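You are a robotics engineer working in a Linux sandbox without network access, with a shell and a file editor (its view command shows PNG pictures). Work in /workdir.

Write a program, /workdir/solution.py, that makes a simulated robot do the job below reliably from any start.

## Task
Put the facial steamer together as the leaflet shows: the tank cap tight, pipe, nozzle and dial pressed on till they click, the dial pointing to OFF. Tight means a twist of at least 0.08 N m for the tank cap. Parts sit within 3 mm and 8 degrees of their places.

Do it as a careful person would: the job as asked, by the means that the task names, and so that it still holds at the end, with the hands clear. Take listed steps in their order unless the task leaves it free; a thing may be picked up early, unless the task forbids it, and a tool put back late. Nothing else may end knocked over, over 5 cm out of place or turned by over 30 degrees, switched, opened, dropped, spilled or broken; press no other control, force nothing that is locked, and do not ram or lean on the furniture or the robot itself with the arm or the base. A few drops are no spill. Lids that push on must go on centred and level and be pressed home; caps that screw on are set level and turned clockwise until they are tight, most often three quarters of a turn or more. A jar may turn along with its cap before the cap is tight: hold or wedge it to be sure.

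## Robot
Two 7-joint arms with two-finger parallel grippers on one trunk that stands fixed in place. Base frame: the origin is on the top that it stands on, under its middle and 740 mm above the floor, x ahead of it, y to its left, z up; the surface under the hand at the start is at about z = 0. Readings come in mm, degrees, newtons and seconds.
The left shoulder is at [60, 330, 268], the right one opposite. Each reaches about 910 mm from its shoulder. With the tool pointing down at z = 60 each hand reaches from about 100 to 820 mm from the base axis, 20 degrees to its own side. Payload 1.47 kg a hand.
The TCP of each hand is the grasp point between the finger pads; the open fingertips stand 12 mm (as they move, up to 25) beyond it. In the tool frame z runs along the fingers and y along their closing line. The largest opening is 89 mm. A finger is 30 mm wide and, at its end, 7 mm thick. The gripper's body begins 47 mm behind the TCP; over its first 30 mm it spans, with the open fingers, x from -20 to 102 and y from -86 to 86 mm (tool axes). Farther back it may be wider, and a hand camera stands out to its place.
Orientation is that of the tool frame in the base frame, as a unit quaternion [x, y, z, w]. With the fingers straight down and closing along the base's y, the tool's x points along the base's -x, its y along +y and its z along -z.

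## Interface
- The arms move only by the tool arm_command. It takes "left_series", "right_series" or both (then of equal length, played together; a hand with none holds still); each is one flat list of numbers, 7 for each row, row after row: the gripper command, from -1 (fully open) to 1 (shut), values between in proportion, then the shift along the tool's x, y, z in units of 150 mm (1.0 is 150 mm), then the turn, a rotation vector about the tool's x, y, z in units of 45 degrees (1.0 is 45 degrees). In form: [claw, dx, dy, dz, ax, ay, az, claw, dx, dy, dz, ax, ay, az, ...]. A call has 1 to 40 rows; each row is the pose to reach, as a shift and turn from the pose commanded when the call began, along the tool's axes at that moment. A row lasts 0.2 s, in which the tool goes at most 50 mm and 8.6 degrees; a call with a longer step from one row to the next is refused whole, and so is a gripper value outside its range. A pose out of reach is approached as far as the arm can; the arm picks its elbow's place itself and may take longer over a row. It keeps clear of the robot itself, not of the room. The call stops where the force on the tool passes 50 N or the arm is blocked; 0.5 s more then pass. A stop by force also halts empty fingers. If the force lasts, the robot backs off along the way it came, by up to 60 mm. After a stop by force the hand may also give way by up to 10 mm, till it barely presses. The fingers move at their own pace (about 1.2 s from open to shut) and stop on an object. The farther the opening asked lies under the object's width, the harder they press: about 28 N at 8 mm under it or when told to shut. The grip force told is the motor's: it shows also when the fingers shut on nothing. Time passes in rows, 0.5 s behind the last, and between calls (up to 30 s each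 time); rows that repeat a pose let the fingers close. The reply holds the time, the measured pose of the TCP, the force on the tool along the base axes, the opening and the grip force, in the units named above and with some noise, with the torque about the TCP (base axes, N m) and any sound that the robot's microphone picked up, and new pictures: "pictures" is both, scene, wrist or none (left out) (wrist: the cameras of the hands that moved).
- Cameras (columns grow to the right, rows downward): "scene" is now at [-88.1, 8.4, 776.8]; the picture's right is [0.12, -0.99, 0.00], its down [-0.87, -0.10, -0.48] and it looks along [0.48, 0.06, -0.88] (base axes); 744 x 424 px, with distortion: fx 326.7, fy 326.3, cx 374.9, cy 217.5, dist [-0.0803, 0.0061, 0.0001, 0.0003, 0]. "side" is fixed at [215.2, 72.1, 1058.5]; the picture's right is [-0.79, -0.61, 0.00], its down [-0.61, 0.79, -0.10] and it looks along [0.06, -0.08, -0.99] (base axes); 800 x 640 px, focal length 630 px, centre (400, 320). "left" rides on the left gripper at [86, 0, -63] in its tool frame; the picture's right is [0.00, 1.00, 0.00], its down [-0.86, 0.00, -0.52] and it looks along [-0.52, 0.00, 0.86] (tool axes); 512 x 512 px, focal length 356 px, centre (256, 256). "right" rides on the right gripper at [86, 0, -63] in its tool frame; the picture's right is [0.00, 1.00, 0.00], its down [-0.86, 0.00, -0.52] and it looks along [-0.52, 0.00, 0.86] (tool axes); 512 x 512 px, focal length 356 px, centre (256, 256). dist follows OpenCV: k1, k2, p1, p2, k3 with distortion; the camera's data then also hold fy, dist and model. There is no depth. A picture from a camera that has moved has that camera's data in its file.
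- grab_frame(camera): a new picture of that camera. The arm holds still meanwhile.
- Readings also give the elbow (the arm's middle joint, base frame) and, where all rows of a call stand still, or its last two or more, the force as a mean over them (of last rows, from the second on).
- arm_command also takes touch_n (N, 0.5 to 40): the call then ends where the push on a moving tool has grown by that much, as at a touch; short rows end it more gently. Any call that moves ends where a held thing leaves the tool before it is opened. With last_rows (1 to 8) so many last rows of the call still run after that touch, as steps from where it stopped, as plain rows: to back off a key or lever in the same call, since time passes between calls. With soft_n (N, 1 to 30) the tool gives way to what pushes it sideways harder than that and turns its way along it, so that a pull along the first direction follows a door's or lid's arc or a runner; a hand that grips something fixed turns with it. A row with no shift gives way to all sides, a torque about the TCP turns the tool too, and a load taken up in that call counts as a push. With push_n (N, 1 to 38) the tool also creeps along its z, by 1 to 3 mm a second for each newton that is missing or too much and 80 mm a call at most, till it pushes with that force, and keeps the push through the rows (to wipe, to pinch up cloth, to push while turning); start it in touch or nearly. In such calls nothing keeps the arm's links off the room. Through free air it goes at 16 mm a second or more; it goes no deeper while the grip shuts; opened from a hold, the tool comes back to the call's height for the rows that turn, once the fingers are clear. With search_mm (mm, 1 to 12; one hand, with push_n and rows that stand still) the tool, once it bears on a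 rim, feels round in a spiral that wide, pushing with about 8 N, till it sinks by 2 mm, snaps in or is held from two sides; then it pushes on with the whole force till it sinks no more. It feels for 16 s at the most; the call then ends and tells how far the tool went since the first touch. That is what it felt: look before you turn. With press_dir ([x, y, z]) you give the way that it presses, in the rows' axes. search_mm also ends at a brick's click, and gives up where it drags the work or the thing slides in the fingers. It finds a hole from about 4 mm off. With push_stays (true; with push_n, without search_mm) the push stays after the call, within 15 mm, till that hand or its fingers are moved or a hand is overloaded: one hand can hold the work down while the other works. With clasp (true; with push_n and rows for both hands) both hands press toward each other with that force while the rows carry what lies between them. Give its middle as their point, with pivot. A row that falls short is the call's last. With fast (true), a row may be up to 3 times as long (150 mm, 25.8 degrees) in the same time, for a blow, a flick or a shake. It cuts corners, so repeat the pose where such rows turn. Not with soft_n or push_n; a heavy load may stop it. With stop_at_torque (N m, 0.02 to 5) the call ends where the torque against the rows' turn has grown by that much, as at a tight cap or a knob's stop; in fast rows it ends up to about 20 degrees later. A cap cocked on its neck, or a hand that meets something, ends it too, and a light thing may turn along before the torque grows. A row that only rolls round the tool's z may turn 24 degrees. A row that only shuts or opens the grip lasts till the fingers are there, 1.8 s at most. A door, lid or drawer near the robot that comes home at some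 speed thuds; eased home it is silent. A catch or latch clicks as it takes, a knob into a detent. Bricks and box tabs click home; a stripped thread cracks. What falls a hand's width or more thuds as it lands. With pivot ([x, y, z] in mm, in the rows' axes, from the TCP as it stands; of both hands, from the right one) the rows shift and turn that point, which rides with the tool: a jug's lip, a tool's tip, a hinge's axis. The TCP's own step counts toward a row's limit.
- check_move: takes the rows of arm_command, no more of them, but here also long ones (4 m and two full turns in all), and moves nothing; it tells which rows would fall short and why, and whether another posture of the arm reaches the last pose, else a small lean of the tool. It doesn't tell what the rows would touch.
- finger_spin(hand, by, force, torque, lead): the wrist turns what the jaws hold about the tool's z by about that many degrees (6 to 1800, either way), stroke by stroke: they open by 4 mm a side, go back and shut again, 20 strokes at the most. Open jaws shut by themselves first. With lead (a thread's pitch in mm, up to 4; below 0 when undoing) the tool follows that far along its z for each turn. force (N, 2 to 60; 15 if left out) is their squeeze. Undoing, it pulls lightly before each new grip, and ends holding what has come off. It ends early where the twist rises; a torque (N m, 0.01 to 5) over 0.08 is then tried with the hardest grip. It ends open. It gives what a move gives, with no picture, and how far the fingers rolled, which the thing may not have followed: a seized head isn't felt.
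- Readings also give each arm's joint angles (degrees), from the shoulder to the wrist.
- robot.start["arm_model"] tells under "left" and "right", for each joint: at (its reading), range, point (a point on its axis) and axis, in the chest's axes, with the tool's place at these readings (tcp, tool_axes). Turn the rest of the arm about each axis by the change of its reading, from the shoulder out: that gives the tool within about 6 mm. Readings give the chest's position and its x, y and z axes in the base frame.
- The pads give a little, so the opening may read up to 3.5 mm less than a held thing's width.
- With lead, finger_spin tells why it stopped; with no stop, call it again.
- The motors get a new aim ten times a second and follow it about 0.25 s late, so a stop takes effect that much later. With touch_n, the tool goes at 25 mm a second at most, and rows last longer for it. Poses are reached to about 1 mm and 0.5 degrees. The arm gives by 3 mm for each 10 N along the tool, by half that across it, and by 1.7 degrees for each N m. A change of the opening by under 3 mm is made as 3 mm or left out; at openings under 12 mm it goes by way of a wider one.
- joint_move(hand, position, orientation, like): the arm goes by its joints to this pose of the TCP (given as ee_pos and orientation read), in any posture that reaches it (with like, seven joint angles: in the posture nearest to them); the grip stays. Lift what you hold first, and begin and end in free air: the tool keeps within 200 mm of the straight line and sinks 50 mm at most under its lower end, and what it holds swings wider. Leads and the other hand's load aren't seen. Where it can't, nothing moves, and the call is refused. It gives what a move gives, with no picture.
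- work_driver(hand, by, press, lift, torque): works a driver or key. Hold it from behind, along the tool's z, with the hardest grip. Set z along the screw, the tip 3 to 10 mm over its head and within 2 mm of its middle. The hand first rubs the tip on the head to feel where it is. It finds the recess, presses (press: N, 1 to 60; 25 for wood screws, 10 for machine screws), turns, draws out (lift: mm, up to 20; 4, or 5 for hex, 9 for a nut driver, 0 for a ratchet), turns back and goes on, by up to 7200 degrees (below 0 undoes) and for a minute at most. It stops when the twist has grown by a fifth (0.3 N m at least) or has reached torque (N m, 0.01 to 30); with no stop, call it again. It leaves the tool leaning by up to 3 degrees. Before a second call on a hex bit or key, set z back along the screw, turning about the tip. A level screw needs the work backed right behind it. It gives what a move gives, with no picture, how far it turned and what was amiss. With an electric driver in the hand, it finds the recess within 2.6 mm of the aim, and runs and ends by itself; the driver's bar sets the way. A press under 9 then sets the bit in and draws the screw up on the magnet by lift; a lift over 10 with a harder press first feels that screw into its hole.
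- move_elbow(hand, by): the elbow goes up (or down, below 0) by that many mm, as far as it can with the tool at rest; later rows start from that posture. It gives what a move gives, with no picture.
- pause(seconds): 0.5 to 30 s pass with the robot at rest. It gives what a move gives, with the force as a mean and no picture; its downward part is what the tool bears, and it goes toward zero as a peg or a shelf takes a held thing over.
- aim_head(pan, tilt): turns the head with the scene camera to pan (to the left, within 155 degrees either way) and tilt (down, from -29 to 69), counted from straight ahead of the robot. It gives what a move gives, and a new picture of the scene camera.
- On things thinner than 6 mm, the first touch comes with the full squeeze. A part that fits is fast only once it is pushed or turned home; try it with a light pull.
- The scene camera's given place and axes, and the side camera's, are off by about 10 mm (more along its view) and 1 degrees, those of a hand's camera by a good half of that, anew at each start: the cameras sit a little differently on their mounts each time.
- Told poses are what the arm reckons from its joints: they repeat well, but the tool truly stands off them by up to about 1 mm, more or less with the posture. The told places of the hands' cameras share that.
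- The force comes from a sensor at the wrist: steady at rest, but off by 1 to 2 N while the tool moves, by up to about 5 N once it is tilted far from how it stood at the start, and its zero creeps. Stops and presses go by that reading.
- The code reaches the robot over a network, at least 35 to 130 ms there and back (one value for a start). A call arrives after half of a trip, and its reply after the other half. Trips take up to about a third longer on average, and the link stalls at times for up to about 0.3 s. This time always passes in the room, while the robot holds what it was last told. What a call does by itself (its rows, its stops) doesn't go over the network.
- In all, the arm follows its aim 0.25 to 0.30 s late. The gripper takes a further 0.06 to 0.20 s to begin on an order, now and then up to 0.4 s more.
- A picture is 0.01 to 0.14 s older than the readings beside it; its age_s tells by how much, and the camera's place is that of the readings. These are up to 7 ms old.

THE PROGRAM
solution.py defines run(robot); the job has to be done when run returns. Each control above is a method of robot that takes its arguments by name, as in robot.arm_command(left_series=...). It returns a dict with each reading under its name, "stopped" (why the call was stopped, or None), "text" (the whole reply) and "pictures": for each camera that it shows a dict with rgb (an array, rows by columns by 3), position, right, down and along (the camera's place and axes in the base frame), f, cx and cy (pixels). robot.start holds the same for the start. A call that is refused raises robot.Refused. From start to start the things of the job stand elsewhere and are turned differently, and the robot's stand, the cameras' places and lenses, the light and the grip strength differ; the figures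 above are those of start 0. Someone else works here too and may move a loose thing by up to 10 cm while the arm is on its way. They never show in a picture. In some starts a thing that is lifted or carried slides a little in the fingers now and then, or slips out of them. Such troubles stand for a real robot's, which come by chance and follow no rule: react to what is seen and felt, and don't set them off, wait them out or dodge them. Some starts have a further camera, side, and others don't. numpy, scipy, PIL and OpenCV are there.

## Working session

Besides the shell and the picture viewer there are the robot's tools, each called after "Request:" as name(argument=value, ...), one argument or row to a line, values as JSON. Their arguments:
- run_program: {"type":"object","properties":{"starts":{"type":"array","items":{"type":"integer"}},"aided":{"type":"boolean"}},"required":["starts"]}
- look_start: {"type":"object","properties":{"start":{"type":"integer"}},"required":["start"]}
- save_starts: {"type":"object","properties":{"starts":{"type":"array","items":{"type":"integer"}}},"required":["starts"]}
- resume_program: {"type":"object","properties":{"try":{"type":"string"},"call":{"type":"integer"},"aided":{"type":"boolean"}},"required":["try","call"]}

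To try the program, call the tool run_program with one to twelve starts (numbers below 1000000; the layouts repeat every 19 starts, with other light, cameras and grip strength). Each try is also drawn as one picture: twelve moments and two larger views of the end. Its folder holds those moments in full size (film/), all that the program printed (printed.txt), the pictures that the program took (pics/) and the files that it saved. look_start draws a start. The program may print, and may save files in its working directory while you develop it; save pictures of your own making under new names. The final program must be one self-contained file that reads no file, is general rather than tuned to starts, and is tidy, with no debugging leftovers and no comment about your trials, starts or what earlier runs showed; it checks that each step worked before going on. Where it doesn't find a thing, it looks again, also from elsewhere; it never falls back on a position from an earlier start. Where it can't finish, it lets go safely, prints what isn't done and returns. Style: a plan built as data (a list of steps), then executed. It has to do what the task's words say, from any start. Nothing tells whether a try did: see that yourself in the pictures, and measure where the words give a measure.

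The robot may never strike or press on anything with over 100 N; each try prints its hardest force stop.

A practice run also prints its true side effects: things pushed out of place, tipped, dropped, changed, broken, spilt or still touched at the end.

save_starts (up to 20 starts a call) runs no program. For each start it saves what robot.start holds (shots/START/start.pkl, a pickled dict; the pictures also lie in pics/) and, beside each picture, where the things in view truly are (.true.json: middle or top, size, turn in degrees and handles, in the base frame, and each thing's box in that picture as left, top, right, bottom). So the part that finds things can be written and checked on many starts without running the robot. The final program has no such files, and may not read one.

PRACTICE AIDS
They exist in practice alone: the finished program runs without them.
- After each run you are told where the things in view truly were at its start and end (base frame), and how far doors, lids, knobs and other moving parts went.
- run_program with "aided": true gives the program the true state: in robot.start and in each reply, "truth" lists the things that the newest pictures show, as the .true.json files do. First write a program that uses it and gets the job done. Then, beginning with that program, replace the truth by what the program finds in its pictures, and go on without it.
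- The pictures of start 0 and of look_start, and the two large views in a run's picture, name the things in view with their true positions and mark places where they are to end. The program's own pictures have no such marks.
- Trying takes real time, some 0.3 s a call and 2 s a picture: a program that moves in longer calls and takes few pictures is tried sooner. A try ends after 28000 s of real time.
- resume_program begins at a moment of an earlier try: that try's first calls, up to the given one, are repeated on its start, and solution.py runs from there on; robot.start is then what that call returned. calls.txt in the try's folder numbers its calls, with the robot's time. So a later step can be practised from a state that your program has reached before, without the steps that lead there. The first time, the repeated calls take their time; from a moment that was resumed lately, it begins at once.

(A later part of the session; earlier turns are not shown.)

Request:
run_program(
  starts=[39,47,50,56,40,42],
  aided=true,
)

```text
start 39: the program ran to its end; ended at 765 s after 436 calls; force stops 0; side effects: none; picture: runs/039_start39/film.png
truly, at the start (base frame, mm): steamer body middle [180.0, -160.0, 32.0], turned -90.0 degrees; charcoal filter middle [245.0, 57.0, 19.0], turned -90.0 degrees; water tank middle [235.0, 122.0, 53.0], turned -90.0 degrees; aroma basket middle [172.0, -442.0, 18.0], turned -84.0 degrees; aroma wick middle [242.0, -439.0, 23.0], turned -84.0 degrees; tank cap middle [175.0, -8.0, 13.0], turned -90.0 degrees; steam pipe middle [253.0, -594.0, 54.0], turned -84.0 degrees; swivel nozzle middle [236.0, -513.0, 41.0], turned -64.0 degrees; dial knob middle [245.0, -3.0, 13.0], turned -150.0 degrees; steamer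 leaflet middle [488.0, -222.0, 133.0], turned -103.0 degrees; left steamer tray middle [205.0, 77.0, 7.0], turned -90.0 degrees; right steamer tray middle [210.0, -523.0, 7.0], turned -84.0 degrees; honey stock carton middle [590.0, 175.0, 55.0], turned -91.0 degrees
truly, at the end (base frame, mm): steamer body middle [180.0, -160.0, 32.0], turned -90.0 degrees; charcoal filter middle [202.0, -118.0, 60.0], turned -90.0 degrees; water tank middle [202.0, -119.0, 94.0], turned -31.0 degrees; aroma basket middle [202.0, -204.0, 141.0], turned 0.0 degrees; aroma wick middle [202.0, -204.0, 149.0], turned 4.0 degrees; tank cap middle [202.0, -119.0, 139.0], turned 74.0 degrees; steam pipe middle [202.0, -204.0, 95.0], turned -60.0 degrees; swivel nozzle middle [193.0, -205.0, 168.0], turned -86.0 degrees; dial knob middle [143.0, -160.0, 54.0], turned -91.0 degrees; right steamer tray middle [210.0, -523.0, 7.0], turned -84.0 degrees; aloe stock carton middle [590.0, 415.0, 55.0], turned -88.0 degrees; honey stock carton middle [590.0, 175.0, 55.0], turned -91.0 degrees; olive stock carton middle [590.0, -630.0, 55.0], turned -92.0 degrees; left steamer tray middle [205.0, 77.0, 7.0], turned -90.0 degrees; steamer leaflet middle [488.0, -222.0, 133.0], turned -103.0 degrees
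                                                                                                                                                                                                                                                                                                                                                                                                                                                                                                                                                                                                                                                                                                                                                                                                                                                                                                                                                                                                                                                                                                                                                                                                                                                                                                                                                                                                                                                                                                                                                                                                                                                                                                                                                                                                                                                                                                                                                                                                                                                                                                                                                                                                                                                                                                                                                                                                                                                                                                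                                                   
TROUBLES [(351, 'the nozzle is 7 degrees off')]

start 47: the program ran to its end; ended at 2067 s after 1151 calls; force stops 0; side effects: none; picture: runs/039_start47/film.png
truly, at the start (base frame, mm): steamer body middle [207.0, -193.0, 32.0], turned -73.0 degrees; charcoal filter middle [245.0, 57.0, 19.0], turned -90.0 degrees; water tank middle [235.0, 122.0, 53.0], turned -90.0 degrees; aroma basket middle [178.0, -437.0, 18.0], turned -93.0 degrees; aroma wick middle [248.0, -446.0, 23.0], turned -93.0 degrees; tank cap middle [175.0, -8.0, 13.0], turned -90.0 degrees; steam pipe middle [235.0, -600.0, 54.0], turned -93.0 degrees; swivel nozzle middle [231.0, -518.0, 41.0], turned -73.0 degrees; dial knob middle [245.0, -3.0, 13.0], turned -150.0 degrees; steamer leaflet middle [481.0, -267.0, 133.0], turned -100.0 degrees; honey stock carton middle [590.0, 175.0, 55.0], turned -91.0 degrees; right steamer tray middle [204.0, -524.0, 7.0], turned -93.0 degrees; left steamer tray middle [205.0, 77.0, 7.0], turned -90.0 degrees
truly, at the end (base frame, mm): steamer body middle [208.0, -194.0, 32.0], turned -95.0 degrees; charcoal filter middle [234.0, -165.0, 61.0], turned -50.0 degrees; water tank middle [235.0, 122.0, 53.0], turned -90.0 degrees; aroma basket middle [178.0, -437.0, 18.0], turned -93.0 degrees; aroma wick middle [248.0, -446.0, 23.0], turned -93.0 degrees; tank cap middle [175.0, -8.0, 13.0], turned -90.0 degrees; steam pipe middle [235.0, -600.0, 54.0], turned -93.0 degrees; swivel nozzle middle [231.0, -518.0, 41.0], turned -73.0 degrees; dial knob middle [245.0, -3.0, 13.0], turned -150.0 degrees; right steamer tray middle [204.0, -524.0, 7.0], turned -93.0 degrees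; aloe stock carton middle [590.0, 415.0, 55.0], turned -88.0 degrees; honey stock carton middle [590.0, 175.0, 55.0], turned -91.0 degrees; olive stock carton middle [590.0, -630.0, 55.0], turned -92.0 degrees; left steamer tray middle [205.0, 77.0, 7.0], turned -90.0 degrees
                                                                                                                                                                                                                                                                                                                                                                                                                                                                                                                                                                                                                                                                                                                                                                                                                                                                                                                                                                                                                                                                                                                                                                                                                                                                                                                                                                                                                                                                                                                                                                                                                                                                                                                                                                                                                                                                                                                                                                                                                                                                                                                                                                                                          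                                                                                                                                                                             
TROUBLES [(124, 'the filter left the fingers'), (565, 'the filter is not to be seen'), (891, 'the filter is not to be seen'), (1109, 'no hand can take the filter'), (1146, 'no hand can take the filter')]

start 50: the program ran to its end; ended at 857 s after 601 calls; force stops 0; side effects: none; picture: runs/039_start50/film.png
truly, at the start (base frame, mm): steamer body middle [193.0, -178.0, 32.0], turned -83.0 degrees; charcoal filter middle [245.0, 57.0, 19.0], turned -90.0 degrees; water tank middle [235.0, 122.0, 53.0], turned -90.0 degrees; aroma basket middle [174.0, -409.0, 18.0], turned -90.0 degrees; aroma wick middle [244.0, -414.0, 23.0], turned -90.0 degrees; tank cap middle [175.0, -8.0, 13.0], turned -90.0 degrees; steam pipe middle [237.0, -569.0, 54.0], turned -90.0 degrees; swivel nozzle middle [230.0, -487.0, 41.0], turned -70.0 degrees; dial knob middle [245.0, -3.0, 13.0], turned -150.0 degrees; steamer leaflet middle [481.0, -194.0, 133.0], turned -96.0 degrees; left steamer tray middle [205.0, 77.0, 7.0], turned -90.0 degrees; honey stock carton middle [590.0, 175.0, 55.0], turned -91.0 degrees; right steamer tray middle [203.0, -494.0, 7.0], turned -90.0 degrees
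truly, at the end (base frame, mm): steamer body middle [243.0, -176.0, 32.0], turned -103.0 degrees; charcoal filter middle [274.0, -139.0, 60.0], turned -178.0 degrees; water tank middle [273.0, -140.0, 94.0], turned -63.0 degrees; aroma basket middle [254.0, -223.0, 141.0], turned -29.0 degrees; aroma wick middle [255.0, -223.0, 149.0], turned -13.0 degrees; tank cap middle [273.0, -140.0, 139.0], turned 43.0 degrees; steam pipe middle [254.0, -224.0, 95.0], turned -13.0 degrees; swivel nozzle middle [245.0, -222.0, 168.0], turned -103.0 degrees; dial knob middle [207.0, -167.0, 54.0], turned -103.0 degrees; right steamer tray middle [203.0, -494.0, 7.0], turned -90.0 degrees; aloe stock carton middle [590.0, 415.0, 55.0], turned -88.0 degrees; honey stock carton middle [590.0, 175.0, 55.0], turned -91.0 degrees; olive stock carton middle [590.0, -630.0, 55.0], turned -92.0 degrees; left steamer tray middle [205.0, 77.0, 7.0], turned -90.0 degrees
                                                                                                                                                                                                                                                                                                                                                                                                                                                                                                                                                                                                                                                                                                                                                                                                                                                                                                                                                                                                                                                                                                                                                                                                                                                                                                                                                                                                                                                                                           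                                                                                                                                                                                                                                                                                                                                                                                                                                                                                                                                                                                                                                                                                                                                                                                                                                                                                                                                                                                                     
TROUBLES [(129, 'the right hand met something on its way down'), (180, 'the body has been moved')]

start 56: the program ran to its end; ended at 787 s after 503 calls; force stops 0; side effects: none; picture: runs/039_start56/film.png
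truly, at the start (base frame, mm): steamer body middle [205.0, -201.0, 32.0], turned -81.0 degrees; charcoal filter middle [245.0, 57.0, 19.0], turned -90.0 degrees; water tank middle [235.0, 122.0, 53.0], turned -90.0 degrees; aroma basket middle [175.0, -443.0, 18.0], turned -71.0 degrees; aroma wick middle [243.0, -425.0, 23.0], turned -71.0 degrees; tank cap middle [175.0, -8.0, 13.0], turned -90.0 degrees; steam pipe middle [289.0, -573.0, 54.0], turned -71.0 degrees; swivel nozzle middle [254.0, -498.0, 41.0], turned -51.0 degrees; dial knob middle [245.0, -3.0, 13.0], turned -150.0 degrees; steamer leaflet middle [497.0, -242.0, 133.0], turned -89.0 degrees; left steamer tray middle [205.0, 77.0, 7.0], turned -90.0 degrees; honey stock carton middle [590.0, 175.0, 55.0], turned -91.0 degrees; right steamer tray middle [231.0, -513.0, 7.0], turned -71.0 degrees
truly, at the end (base frame, mm): steamer body middle [206.0, -203.0, 32.0], turned -103.0 degrees; charcoal filter middle [238.0, -167.0, 60.0], turned -178.0 degrees; water tank middle [237.0, -168.0, 94.0], turned -65.0 degrees; aroma basket middle [218.0, -251.0, 141.0], turned 8.0 degrees; aroma wick middle [218.0, -251.0, 149.0], turned -7.0 degrees; tank cap middle [237.0, -168.0, 139.0], turned 43.0 degrees; steam pipe middle [218.0, -251.0, 95.0], turned 8.0 degrees; swivel nozzle middle [210.0, -249.0, 168.0], turned -103.0 degrees; dial knob middle [170.0, -195.0, 54.0], turned -105.0 degrees; right steamer tray middle [231.0, -513.0, 7.0], turned -71.0 degrees; aloe stock carton middle [590.0, 415.0, 55.0], turned -88.0 degrees; honey stock carton middle [590.0, 175.0, 55.0], turned -91.0 degrees; left steamer tray middle [205.0, 77.0, 7.0], turned -90.0 degrees; olive stock carton middle [590.0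, -630.0, 55.0], turned -92.0 degrees
                                                                                                                                                                                                                                                                                                                                                                                                                                                                                                                                                                                                                                                                                                                                                                                                                                                                                                                                                                                                                                                                                                                                                                                                                                                                                                                                                                                                                                                                                                                                                                                                                                                                                                                                                                                                                                                                                                                                                                                                                                                                                                                                                                                                                                                                                                                                                                                                                                                          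                                                                                         
TROUBLES [(417, 'the nozzle is 8 degrees off')]

start 40: the program ran to its end; ended at 712 s after 421 calls; force stops 0; side effects: none; picture: runs/039_start40/film.png
truly, at the start (base frame, mm): steamer body middle [299.0, 24.0, 32.0], turned -91.0 degrees; charcoal filter middle [345.0, 257.0, 19.0], turned -90.0 degrees; water tank middle [335.0, 322.0, 53.0], turned -90.0 degrees; aroma basket middle [273.0, -227.0, 18.0], turned -76.0 degrees; aroma wick middle [342.0, -215.0, 23.0], turned -76.0 degrees; tank cap middle [275.0, 192.0, 13.0], turned -90.0 degrees; steam pipe middle [375.0, -367.0, 54.0], turned -76.0 degrees; swivel nozzle middle [347.0, -289.0, 41.0], turned -56.0 degrees; dial knob middle [345.0, 197.0, 13.0], turned -150.0 degrees; left steamer tray middle [305.0, 277.0, 7.0], turned -90.0 degrees; right steamer tray middle [323.0, -302.0, 7.0], turned -76.0 degrees; steamer leaflet middle [608.0, -7.0, 133.0], turned -98.0 degrees
truly, at the end (base frame, mm): steamer body middle [299.0, 24.0, 32.0], turned -91.0 degrees; charcoal filter middle [322.0, 65.0, 60.0], turned -91.0 degrees; water tank middle [322.0, 65.0, 94.0], turned -48.0 degrees; aroma basket middle [320.0, -21.0, 141.0], turned -66.0 degrees; aroma wick middle [320.0, -21.0, 149.0], turned -80.0 degrees; tank cap middle [322.0, 65.0, 139.0], turned -19.0 degrees; steam pipe middle [320.0, -20.0, 95.0], turned -32.0 degrees; swivel nozzle middle [311.0, -20.0, 168.0], turned -91.0 degrees; dial knob middle [262.0, 25.0, 54.0], turned -92.0 degrees; right steamer tray middle [323.0, -302.0, 7.0], turned -76.0 degrees; left steamer tray middle [305.0, 277.0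, 7.0], turned -90.0 degrees; olive stock carton middle [690.0, -430.0, 55.0], turned -92.0 degrees; honey stock carton middle [690.0, 375.0, 55.0], turned -91.0 degrees; aloe stock carton middle [690.0, 615.0, 55.0], turned -88.0 degrees
                                                                                                                                                                                                                                                                                                                                                                                                                                                                                                                                                                                                                                                                                                                                                                                                                                                                                                                                                                                                                                                                                                                                                                                                                                                                                                                                                                                                                                                                                                                                                                                                                                                                                                                                                                                                                                                                                                                                                                                                                                                                                                                                                                                                                                                 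                                                                                                                                                                                                                                                                                                                                      
TROUBLES []

start 42: the program ran to its end; ended at 994 s after 568 calls; force stops 0; side effects: none; picture: runs/039_start42/film.png
truly, at the start (base frame, mm): steamer body middle [259.0, 73.0, 32.0], turned -109.0 degrees; charcoal filter middle [295.0, 307.0, 19.0], turned -90.0 degrees; water tank middle [285.0, 372.0, 53.0], turned -90.0 degrees; aroma basket middle [216.0, -169.0, 18.0], turned -88.0 degrees; aroma wick middle [286.0, -171.0, 23.0], turned -88.0 degrees; tank cap middle [225.0, 242.0, 13.0], turned -90.0 degrees; steam pipe middle [287.0, -326.0, 54.0], turned -88.0 degrees; swivel nozzle middle [276.0, -244.0, 41.0], turned -68.0 degrees; dial knob middle [295.0, 247.0, 13.0], turned -150.0 degrees; steamer leaflet middle [522.0, -5.0, 133.0], turned -105.0 degrees; right steamer tray middle [249.0, -253.0, 7.0], turned -88.0 degrees; left steamer tray middle [255.0, 327.0, 7.0], turned -90.0 degrees; olive stock carton middle [640.0, -380.0, 55.0], turned -92.0 degrees; honey stock carton middle [640.0, 425.0, 55.0], turned -91.0 degrees
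truly, at the end (base frame, mm): steamer body middle [260.0, 73.0, 32.0], turned -109.0 degrees; charcoal filter middle [294.0, 105.0, 60.0], turned -94.0 degrees; water tank middle [294.0, 105.0, 94.0], turned -119.0 degrees; aroma basket middle [267.0, 25.0, 141.0], turned -76.0 degrees; aroma wick middle [267.0, 25.0, 149.0], turned -57.0 degrees; tank cap middle [294.0, 105.0, 139.0], turned 111.0 degrees; steam pipe middle [266.0, 24.0, 95.0], turned -31.0 degrees; swivel nozzle middle [258.0, 27.0, 168.0], turned -109.0 degrees; dial knob middle [225.0, 85.0, 54.0], turned -110.0 degrees; right steamer tray middle [249.0, -253.0, 7.0], turned -88.0 degrees; left steamer tray middle [255.0, 327.0, 7.0], turned -90.0 degrees; olive stock carton middle [640.0, -380.0, 55.0], turned -92.0 degrees; honey stock carton middle [640.0, 425.0, 55.0], turned -91.0 degrees; aloe stock carton middle [640.0, 665.0, 55.0], turned -88.0 degrees; steamer leaflet middle [522.0, -5.0, 133.0], turned -105.0 degrees
                                                                                                                                                                                                                                                                                                                                                                                                                                                                                                                                                                                                                                                                                                                                                                                                                                                                                                                                                                                                                                                                                                                                                                                                                                                                                                                                                                                                                                    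                                                                                                                                                                                                                                                                                                                                                                                                                                                                                                                                                                                                                                                                                                                                                                                                                                                                                                                                                                                                                                                                                                                                                   
TROUBLES []
```

```bash
cd /workdir; cat dev/p.sh; W=200 dev/p.sh 039_start47 | awk '/== step 3.0/{f=1} f' | head -90
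```

```text
#!/bin/bash
# p.sh RUN_startN
grep -v "scan_part\|^ *$" /workdir/runs/$1/printed.txt | cut -c1-${W:-190}
== step 3.0 set_on filter (call 107, cpu 46)
      truth [245.0, 57.0, 19.0] -90.0 0 [4.0, 34.0]
   PICK filter right polar [ 64.4 429.3  48.8  70.6  -0.    0.   -0. ] stretch 354 leeway 96 tilt 0->0 purchase 8 cpu 46
110 t158 r set_on>take>pick>come_over>fly>move [244.2  58.  159.7] yaw-45 j7 -71 F[-0.2 -0.2  0.3] T[0.05, -0.04, -0.01] w28.4  
111 LOOK r set_on>take>pick>come_over>look [244.3  57.5 159.5]
      fit tank track_round>track>fit_part 0.83/1.00 e85 at[235.3 122.1   4. ] moved[0.2 0.1 0. ] err[0.3 0.1 0. ]
      fit dial track_round>track>fit_part 0.94/1.00 e33 at[245.2  -3.3   4. ] moved[ 0.1 -0.2  0. ] err[ 0.2 -0.3  0. ] 0.5
      mark dial yaw -150.1 true -150.0
      fit filter track_round>track>fit_part 0.79/1.00 e21 at[245.2  57.    4. ] moved[-0.1 -0.3  0. ] err[ 0.2 -0.   0. ]
      fit cap track_round>track>fit_part 0.90/1.00 e46 at[175.1  -8.1   4. ] moved[ 0.1 -0.1  0. ] err[ 0.1 -0.1  0. ]
112 t160 r set_on>take>pick>come_over>lower>move [245.1  57.2 159.4] yaw-45 j7 -71 F[0.  0.1 0.4] T[0.0, 0.0, 0.01] w28.4  
113 t164 r set_on>take>pick>come_over>lower>feel [244.7  56.2  76.9] yaw-45 j7 -70 F[0.  0.1 0.3] T[0.0, -0.01, 0.03] w28.4  
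114 LOOK r set_on>take>pick>come_over>look [244.7  56.2  77.1]
      fit tank track_round>track>fit_part 0.81/0.71 e81 at[235.1 122.1   4. ] moved[-0.2 -0.1  0. ] err[0.1 0.1 0. ]
      fit dial track_round>track>fit_part 0.97/0.42 e20 at[244.9  -3.3   4. ] moved[-0.3 -0.   0. ] err[-0.1 -0.3  0. ] -0.1
      fit filter track_round>track>fit_part 0.84/1.00 e34 at[244.7  57.2   4. ] moved[-0.5  0.3  0. ] err[-0.3  0.2  0. ]
      fit cap track_round>track>fit_part 0.89/0.69 e57 at[174.9  -8.1   4. ] moved[-0.1  0.1  0. ] err[-0.1 -0.1  0. ]
115 t166 r set_on>take>pick>lower>move [245.1  57.2  77. ] yaw-45 j7 -70 F[ 0.  -0.2  0.5] T[0.04, 0.0, 0.02] w28.4  
116 t168 r set_on>take>pick>lower>feel [244.4  57.   48.5] yaw-45 j7 -70 F[-0.1 -0.1  0. ] T[0.02, -0.02, 0.0] w28.4  
117 t170 r set_on>take>pick>set_opening [244.4  57.1  48.7] yaw-45 j7 -70 F[-0.1  0.1  0.4] T[0.0, 0.05, 0.0] w15.8  
118 t171 r set_on>take>pick>feel [244.4  57.2  64. ] yaw-45 j7 -70 F[ 0.2 -0.1 -0.1] T[0.03, 0.03, 0.0] w15.8  
120 t172 r set_on>bring>fly>rise>move [244.2  57.  169.5] yaw-45 j7 -71 F[ 0.  -0.1  0.2] T[0.03, 0.0, -0.01] w15.8  
121 t176 r set_on>bring>fly>move [ 234.  -154.3  168.3] yaw-140 j7 3 F[ 0.  -0.1  0. ] T[0.03, 0.0, 0.01] w15.5  
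122 LOOK r set_on>bring>checked_view>look [ 234.1 -154.   168.5]
      fit filter checked_view>see_held>fit 0.92/0.84 e36 at[ 232.6 -155.2  122.5] moved[-1.2 -1.1 -1.3] err[-0.4 -1.2 -1.5]
      held filter before err[ 0.8 -0.1 -0.2] after err[ 0.8 -0.1 -0.2] 
      fit body set_on>bring>see_body 0.88/0.92 e240 at[ 208.6 -194.    -0.1] moved[ 0.1  0.1 -0.1] err[ 0.6  0.  -0.1] -0.1
123 t178 r set_on>bring>lower>feel [ 234.  -154.4  138.3] yaw-140 j7 2 F[0.  0.  0.4] T[0.01, 0.0, 0.0] w5.3  ['stopped in row 7 (right hand): the held thing left the tool; the commanded pose is now t
124 t180 r set_on>bring>lower>feel>let_go>set_opening [ 234.1 -154.3  138.4] yaw-140 j7 2 F[ 0.1 -0.1  0.3] T[0.04, 0.04, -0.01] w14.5  
!! TROUBLE the filter left the fingers
Trying to put the filter in its seat: the filter left the fingers.
125 t181 r back_off>rise>move [ 233.9 -154.4  159.2] yaw-140 j7 2 F[-0.3 -0.2 -0.1] T[0.03, -0.05, 0.0] w14.5  
126 pause {'seconds': 3}
== step 3.0 set_on filter (call 126, cpu 47)
      truth [234.0, -165.0, 61.0] -50.0 90 [53.0, 69.0]
128 t186 r set_on>take>hunt>overlook>fly>move [312.3 -75.8 295.2] yaw-134 j7 -2 F[-0.1  0.1  0.2] T[0.0, -0.02, 0.0] w70.3  
129 LOOK r set_on>take>hunt>overlook>look [312.2 -75.9 295. ]
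      fit filter take>hunt>fit_part 0.16/0.86 e-9 at[ 233.7 -153.7   45. ] moved[-0.6  0.4  0.1] mid err[-0.9 11.1 -1. ] TILT90/2
      fit filter take>hunt>fit_part 0.20/0.91 e-7 at[ 233.7 -153.7   49. ] moved[-0.6  0.3  0.1] mid err[-0.6 11.5  3. ] TILT90/1
      fit filter take>hunt>fit_part 0.23/1.00 e-8 at[ 233.4 -154.9   53.7] moved[-0.9 -0.8  0.9] mid err[-1.3  9.   7.7] TILT90/4
131 t196 r set_on>take>hunt>study>overlook>fly>move [ 245.1 -154.   158.6] yaw-216 j7 68 F[0.1 0.  0.3] T[0.01, 0.02, 0.01] w70.3  
132 t197 r set_on>take>hunt>study>overlook>fly>move>raise_elbow [ 245.  -153.8  158.6] yaw-216 j7 76 F[-0.1 -0.2  0.2] T[0.04, -0.02, 0.0] w70.3  
133 t198 r set_on>take>hunt>study>overlook>lower>move [ 244.  -153.6  158.8] yaw-216 j7 76 F[-0.1  0.   0.4] T[0.01, -0.02, 0.01] w70.3  
134 t199 r set_on>take>hunt>study>overlook>lower>feel [ 244.3 -153.2  149.6] yaw-216 j7 76 F[-0.2 -0.1  0.2] T[0.02, -0.03, 0.01] w70.3  
135 LOOK r set_on>take>hunt>study>overlook>look [ 244.3 -153.2  149.7]
137 t201 r set_on>take>hunt>study>overlook>fly>rise>move [ 244.  -153.3  159.6] yaw-216 j7 76 F[-0.1  0.   0.5] T[0.0, -0.02, 0.0] w70.3  
138 t204 r set_on>take>hunt>study>overlook>fly>move [ 244.7 -152.6  158.7] yaw-136 j7 7 F[ 0.1 -0.2  0.2] T[0.03, 0.01, 0.0] w70.3  
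139 t205 r set_on>take>hunt>study>overlook>lower>feel [ 244.7 -152.4  149.8] yaw-136 j7 7 F[-0.1 -0.2  0.6] T[0.04, -0.02, 0.01] w70.3  
140 LOOK r set_on>take>hunt>study>overlook>look [ 244.6 -152.4  149.9]
142 t207 r set_on>take>hunt>study>overlook>fly>rise>move [ 244.6 -152.7  159.6] yaw-136 j7 7 F[-0.1 -0.2  0. ] T[0.04, -0.02, 0.0] w70.3  
143 t210 r set_on>take>hunt>study>overlook>fly>move [ 242.4 -151.9  158.9] yaw-56 j7 -61 F[ 0.  -0.4  0.2] T[0.06, -0.01, 0.01] w70.3  
144 t211 r set_on>take>hunt>study>overlook>fly>move>raise_elbow [ 242.3 -152.1  158.8] yaw-56 j7 -72 F[-0.1 -0.1  0.3] T[0.03, -0.02, 0.0] w70.3  
145 t212 r set_on>take>hunt>study>overlook>lower>feel [ 242.5 -151.8  149.9] yaw-56 j7 -72 F[ 0.2 -0.1  0.4] T[0.04, 0.02, 0.01] w70.3  
146 LOOK r set_on>take>hunt>study>overlook>look [ 242.4 -151.8  149.9]
      fit filter study>best_fit>fit_part 0.32/0.95 e-18 at[ 252.8 -165.5   52.3] moved[-1.4 -2.1 -1.6] mid err[  8.4  10.1 -10.1] TILT90/95
      fit filter study>best_fit>fit_part 0.30/0.95 e-20 at[ 231.9 -143.9   50. ] moved[-0.3 -0.6 -4.5] mid err[  8.2  10.3 -10.1] TILT90/86
      fit filter study>best_fit>fit_part 0.39/1.00 e-9 at[ 234.7 -140.4   62. ] moved[-0.1  0.4  0.8] mid err[-10.6  14.8   1.3] TILT90/88
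      fit filter study>best_fit>fit_part 0.39/0.90 e-2 at[ 232.  -143.7   49.5] moved[-0.6 -0.9 -2.8] mid err[  7.5   9.7 -12.2] TILT90/92
      fit filter study>best_fit>fit_part 0.26/0.97 e-35 at[ 255.2 -162.6   59.7] moved[1.2 0.7 3.1] mid err[10.7 13.  -3.1] TILT90/96
148 t218 r set_on>take>hunt>study>overlook>fly>rise>move [ 242.1 -151.1  158.6] yaw-56 j7 -72 F[-0.2 -0.2  0.1] T[0.03, -0.03, 0.0] w70.3  
149 t223 r set_on>take>hunt>study>overlook>fly>move [ 334.8 -235.   191. ] yaw-214 j7 48 F[-0.1 -0.3  0. ] T[0.06, 0.0, 0.01] w70.3  
150 t226 r set_on>take>hunt>study>overlook>fly>move [ 370.6 -308.3  210. ] yaw51 j7 124 F[-0.3  0.1  0. ] T[-0.01, -0.05, -0.01] w70.3  
151 LOOK r set_on>take>hunt>study>overlook>look [ 370.6 -308.2  210. ]
153 t232 r set_on>take>hunt>study>overlook>fly>move [ 399.9 -228.5  230.7] yaw-152 j7 -11 F[ 0.  -0.3  0.1] T[0.06, -0.01, 0.01] w70.3  
154 t234 r set_on>take>hunt>study>overlook>fly>move [ 406.  -192.4  240.5] yaw-90 j7 -67 F[-0.4  0.   0.3] T[0.01, -0.06, 0.0] w70.3  
155 LOOK r set_on>take>hunt>study>overlook>look [ 405.9 -192.4  240.5]
157 t238 r set_on>take>hunt>study>overlook>fly>move [ 380.7 -235.3  179.7] yaw-50 j7 -108 F[-0.1  0.   0.3] T[-0.01, 0.0, 0.01] w70.3  
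158 LOOK r set_on>take>hunt>study>overlook>look [ 380.8 -235.2  179.7]
      fit filter study>best_fit>fit_part 0.23/1.00 e-25 at[ 405.7 -262.8    2.9] moved[-0.7  2.2  2.9] mid err[171.7 -97.8 -43.1] TILT90/0
      fit filter study>best_fit>fit_part 0.26/0.62 e-15 at[ 397.1 -262.7   14. ] moved[0.6 2.6 5.4] mid err[178.  -96.8 -47.9] TILT90/93
      fit filter study>best_fit>fit_part 0.33/0.67 e-6 at[ 402.6 -239.4    7.4] moved[-0.1 -0.6  0.1] mid err[175.6 -87.5 -56. ] TILT90/98
      fit filter study>best_fit>fit_part 0.32/0.73 e-7 at[ 416.2 -265.5    3.6] moved[ 1.2 -1.4 -4. ] mid err[175.3 -87.4 -55.3] TILT90/81
      fit filter study>best_fit>fit_part 0.32/0.89 e-18 at[ 417.  -237.3    8.9] moved[-0.4  1.7  0.4] mid err[180.7 -58.  -48.5] TILT90/75
160 t247 r set_on>take>hunt>overlook>fly>move [ 404.3 -112.7  295. ] yaw-133 j7 -16 F[-0.3  0.   0. ] T[0.01, -0.05, 0.02] w70.3  
161 LOOK r set_on>take>hunt>overlook>look [ 404.3 -112.8  294.9]
      fit filter take>hunt>fit_part 0.31/0.84 e-2 at[ 234.2 -153.5   44.7] moved[-0.1  0.6 -0.2] mid err[-0.9 11.9 -1.4] TILT90/4
      fit filter take>hunt>fit_part 0.39/0.98 e0 at[ 232.7 -153.4   49.8] moved[-1.6  0.7  0.9] mid err[-2.5 12.5  3.7] TILT90/5
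      fit filter take>hunt>fit_part 0.38/1.00 e-1 at[ 233.7 -153.    52.8] moved[-0.6  1.1 -0.1] mid err[-0.8 13.2  6.8] TILT90/4
163 t255 r set_on>take>hunt>overlook>fly>move [178.2 -95.4 294.8] yaw-117 j7 -12 F[-0.1  0.1  0.2] T[-0.01, -0.02, 0.01] w70.3  
164 t256 r set_on>take>hunt>overlook>fly>move>raise_elbow [178.6 -95.3 295.1] yaw-117 j7 -6 F[ 0.2 -0.1  0.1] T[0.03, 0.03, 0.0] w70.3  
165 LOOK r set_on>take>hunt>overlook>look [178.6 -95.2 295.2]
      fit filter take>hunt>fit_part 0.15/0.86 e-9 at[ 233.  -154.4   45. ] moved[-1.2 -0.3  0.1] mid err[-1.2 10.1 -1. ] TILT90/2
      fit filter take>hunt>fit_part 0.16/0.94 e-9 at[ 233.1 -154.6   49.2] moved[-1.2 -0.6  0.3] mid err[-1.4  9.8  3.2] TILT90/2
      fit filter take>hunt>fit_part 0.24/1.00 e-7 at[ 232.3 -153.7   52.8] moved[-2.   0.4 -0.1] mid err[-2.3 10.7  6.7] TILT90/2
167 t265 r set_on>take>hunt>overlook>fly>move [420.8  97.2 294.8] yaw-146 j7 18 F[-0.1 -0.1  0.1] T[0.03, -0.01, -0.01] w70.3  
168 LOOK r set_on>take>hunt>overlook>look [420.8  97.2 294.8]
      fit filter take>hunt>fit_part 0.24/0.73 e-6 at[ 234.1 -154.5   45.5] moved[-0.2 -0.4  0.6] mid err[-0.   9.7 -0.5] TILT90/3
      fit filter take>hunt>fit_part 0.33/0.98 e-4 at[ 234.1 -154.9   49.9] moved[-0.1 -0.8  1. ] mid err[0.1 9.2 3.9] TILT90/3
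      fit filter take>hunt>fit_part 0.38/1.00 e-3 at[ 234.9 -153.8   52.2] moved[ 0.6  0.2 -0.7] mid err[ 1.9 11.4  6.1] TILT90/3
170 t273 r set_on>take>hunt>study>overlook>fly>move [319.  -33.8 159.2] yaw-207 j7 74 F[ 0.1 -0.1  0.1] T[0.02, 0.0, 0.01] w70.3  
```

```bash
cd /workdir && cat dev/t16.py; python dev/t16.py 039_start47 filter 110 135
```

```text
exec(open('/workdir/dev/v.py').read())
L,F=load(sys.argv[1]); name=sys.argv[2]
for n in range(int(sys.argv[3]),int(sys.argv[4])):
    if n not in L: continue
    nm,kw,r=L[n]
    t=[t for t in r.get('truth') or [] if name in t['name']]
    side=next((k[:-7] for k in kw if k.endswith('_series')),'right')
    if nm!='check_move': print(n,nm,r.get(side+'_ee_pos'),r.get(side+'_width'),kw.get('pictures'),[(u['centre'],u['yaw'],u['tilt'],u['foot_top_z']) for u in t])
110 arm_command [244.2, 58.0, 159.7] 28.4 None [([245.0, 57.0, 19.0], -90.0, 0, [4.0, 34.0])]
111 arm_command [244.3, 57.5, 159.5] 28.4 wrist [([245.0, 57.0, 19.0], -90.0, 0, [4.0, 34.0])]
112 arm_command [245.1, 57.2, 159.4] 28.4 None [([245.0, 57.0, 19.0], -90.0, 0, [4.0, 34.0])]
113 arm_command [244.7, 56.2, 76.9] 28.4 None [([245.0, 57.0, 19.0], -90.0, 0, [4.0, 34.0])]
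114 arm_command [244.7, 56.2, 77.1] 28.4 wrist [([245.0, 57.0, 19.0], -90.0, 0, [4.0, 34.0])]
115 arm_command [245.1, 57.2, 77.0] 28.4 None [([245.0, 57.0, 19.0], -90.0, 0, [4.0, 34.0])]
116 arm_command [244.4, 57.0, 48.5] 28.4 None [([245.0, 57.0, 19.0], -90.0, 0, [4.0, 34.0])]
117 arm_command [244.4, 57.1, 48.7] 15.8 None [([245.0, 57.0, 19.0], -90.0, 0, [4.0, 34.0])]
118 arm_command [244.4, 57.2, 64.0] 15.8 None [([245.0, 57.0, 34.0], -90.0, 0, [19.0, 49.0])]
120 arm_command [244.2, 57.0, 169.5] 15.8 None [([245.0, 57.0, 139.0], -90.0, 0, [124.0, 155.0])]
121 arm_command [234.0, -154.3, 168.3] 15.5 None [([233.0, -155.0, 139.0], -172.0, 0, [124.0, 154.0])]
122 arm_command [234.1, -154.0, 168.5] 15.5 wrist [([233.0, -154.0, 139.0], -172.0, 0, [124.0, 154.0])]
123 arm_command [234.0, -154.4, 138.3] 5.3 None [([234.0, -165.0, 61.0], -50.0, 90, [53.0, 69.0])]
124 arm_command [234.1, -154.3, 138.4] 14.5 None [([234.0, -165.0, 61.0], -50.0, 90, [53.0, 69.0])]
125 arm_command [233.9, -154.4, 159.2] 14.5 None [([234.0, -165.0, 61.0], -50.0, 90, [53.0, 69.0])]
126 pause [233.8, -154.4, 159.0] 14.5 None [([234.0, -165.0, 61.0], -50.0, 90, [53.0, 69.0])]
128 arm_command [312.3, -75.8, 295.2] 70.3 None [([234.0, -165.0, 61.0], -50.0, 90, [53.0, 69.0])]
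129 arm_command [312.2, -75.9, 295.0] 70.3 wrist [([234.0, -165.0, 61.0], -50.0, 90, [53.0, 69.0])]
131 arm_command [245.1, -154.0, 158.6] 70.3 None [([234.0, -165.0, 61.0], -50.0, 90, [53.0, 69.0])]
132 move_elbow [245.0, -153.8, 158.6] 70.3 None [([234.0, -165.0, 61.0], -50.0, 90, [53.0, 69.0])]
133 arm_command [244.0, -153.6, 158.8] 70.3 None [([234.0, -165.0, 61.0], -50.0, 90, [53.0, 69.0])]
134 arm_command [244.3, -153.2, 149.6] 70.3 None [([234.0, -165.0, 61.0], -50.0, 90, [53.0, 69.0])]
```

```bash
cd /workdir && cat dev/f.py; cat dev/v.py | head -40; python dev/f.py 039_start47 135 140 146; W=200 dev/p.sh 039_start47 | grep -n "PICK\|TROUBLE\|== step" | tail -20
```

```text
"""f.py RUN call[:part[:k]] ... : draws the fits made after these calls"""
import sys
UPTO='f'
exec(open('/workdir/dev/v.py').read())
L,F=load(sys.argv[1]); ims=[]
for a in sys.argv[2:]:
    n,*rest=a.split(':'); n=int(n)
    fs=[f for f in F if f[0]==n and (not rest or f[1]==rest[0]) and f[1]]
    if len(rest)>1: fs=[fs[int(rest[1])]]
    for f in fs[-6:] if len(rest)<2 else fs:
        m=max(k for k in L if k<=n and L[k][2].get('pictures'))
        v=view_of(L,m,f[3][-1],f[11])
        ims.append(label(crop(v,BY[f[1]].model,f[7],size=320),'%d %s %s %.2f/%.2f'%(n,f[1],f[2][-2:][0],f[8],f[9])))
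    m=max(k for k in L if k<=n and L[k][2].get('pictures'))
    ims.append(label(cv2.resize(np.clip(255*(pic_of(L[m][2])['rgb'][::-1,::-1,::-1]/255)**.7,0,255).astype(np.uint8),(320,320),interpolation=cv2.INTER_AREA),str(m)))
sheet(ims,4)
import sys, pickle, time, json, glob
for f in sorted(glob.glob('/workdir/src/[a-%s]_*.py'%globals().get('UPTO','z'))): exec(open(f).read())
np.set_printoptions(precision=1, suppress=True, linewidth=200)
NAMES={'steamer leaflet':LEAFLET,'steamer body':BODY,'charcoal filter':FILTER,'water tank':TANK,'tank cap':CAP,'steam pipe':PIPE,'aroma basket':BASKET,'aroma wick':WICK,'swivel nozzle':NOZZLE,'dial knob':DIAL,'left steamer tray':TRAY,'right steamer tray':TRAY}
BY={t.name:t for t in NAMES.values()}
def true_pose(t):
    p=upright(t['centre'][0],t['centre'][1],t['foot_top_z'][0],t['yaw'])
    if 'nozzle' in t['name']: p=p@pose((0,9,0))
    return p
def rgb_of(view): return np.clip(view.colours@np.linalg.inv(CHANNELS.T),0,255)
def tool_of(rep,side):
    T=np.eye(4); T[:3,:3]=Rotation.from_quat(rep[side+'_orientation']).as_matrix(); T[:3,3]=rep[side+'_ee_pos']; return T
def own(rep,side): return placed(fingers(rep[side+'_width']),tool_of(rep,side))
def load(run):
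    L,F=pickle.load(open((glob.glob(f"/workdir/runs/{run}/log.pkl") or glob.glob(f"/workdir/runs/{run}*/log.pkl"))[0],'rb')); return {n:(name,kw,r) for n,name,kw,r in L if r},F
def pic_of(rep):
    p=dict(next(iter(rep['pictures'].values()))); p['rgb']=cv2.imdecode(p['rgb'],1); return p
def view_of(L,n,cam,white=1.0):
    rep=L[n][2]; side=next(iter(rep['pictures'])); return View(pic_of(rep),cam,white,own(rep,side) if side!='scene' else ())
def crop(v,model,where,others=(),size=260,half=None,dots=True,gamma=.7):
    u=v.project(apply(where,skin_of(model,5))); c=(u.min(0)+u.max(0))/2; half=half or (u.max(0)-u.min(0)).max()*.62
    S=size/2/half; M=np.array([[-S,0,size/2+S*c[0]],[0,-S,size/2+S*c[1]]])
    im=cv2.warpAffine(np.clip(255*(rgb_of(v)[:,:,::-1]/255)**gamma,0,255).astype(np.uint8),M,(size,size),flags=cv2.INTER_CUBIC)
    if dots:
        m=Match(v,model,where,others)
        for q,h,r in zip(v.project(apply(where,m.shape.points))@M[:,:2].T+M[:,2],m.hits,m.shape.rim):
            cv2.circle(im,tuple(int(x) for x in np.round(q)),1,((0,255,0) if r else (255,255,0)) if h>.5 else ((0,0,255) if r else (255,0,255)),-1)
    return im
def sheet(ims,cols,f='/workdir/dev/a.png'):
    ims=ims+[ims[0]*0]*(-len(ims)%cols); cv2.imwrite(f,np.vstack([np.hstack(ims[k:k+cols]) for k in range(0,len(ims),cols)]))
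def label(im,t): cv2.putText(im,t,(3,12),0,.42,(0,0,0),3); cv2.putText(im,t,(3,12),0,.42,(0,255,255),1); return im
def dataset(): return pickle.load(open('/workdir/dev/set.pkl','rb'))
def view_d(d):
    p=dict(d['pic']); p['rgb']=cv2.imdecode(p['rgb'],1); return View(p,d['cam'],d['white'],placed(fingers(d['width']),d['tool']))
TN={t.name:k for k,t in NAMES.items()}
1:== step 0.0 find_body body (call 0, cpu 1)
49:== step 1.0 find_parts tray (call 28, cpu 18)
69:== step 2.0 make_room body (call 44, cpu 30)
120:== step 3.0 set_on filter (call 107, cpu 46)
122:   PICK filter right polar [ 64.4 429.3  48.8  70.6  -0.    0.   -0. ] stretch 354 leeway 96 tilt 0->0 purchase 8 cpu 46
149:!! TROUBLE the filter left the fingers
153:== step 3.0 set_on filter (call 126, cpu 47)
657:!! TROUBLE the filter is not to be seen
661:== step 3.0 set_on filter (call 567, cpu 272)
1054:!! TROUBLE the filter is not to be seen
1057:== step 3.0 set_on filter (call 892, cpu 520)
1332:!! TROUBLE no hand can take the filter
1335:== step 3.0 set_on filter (call 1110, cpu 693)
1381:!! TROUBLE no hand can take the filter
1390:TROUBLES [(124, 'the filter left the fingers'), (565, 'the filter is not to be seen'), (891, 'the filter is not to be seen'), (1109, 'no hand can take the filter'), (1146, 'no hand can take the filter
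```

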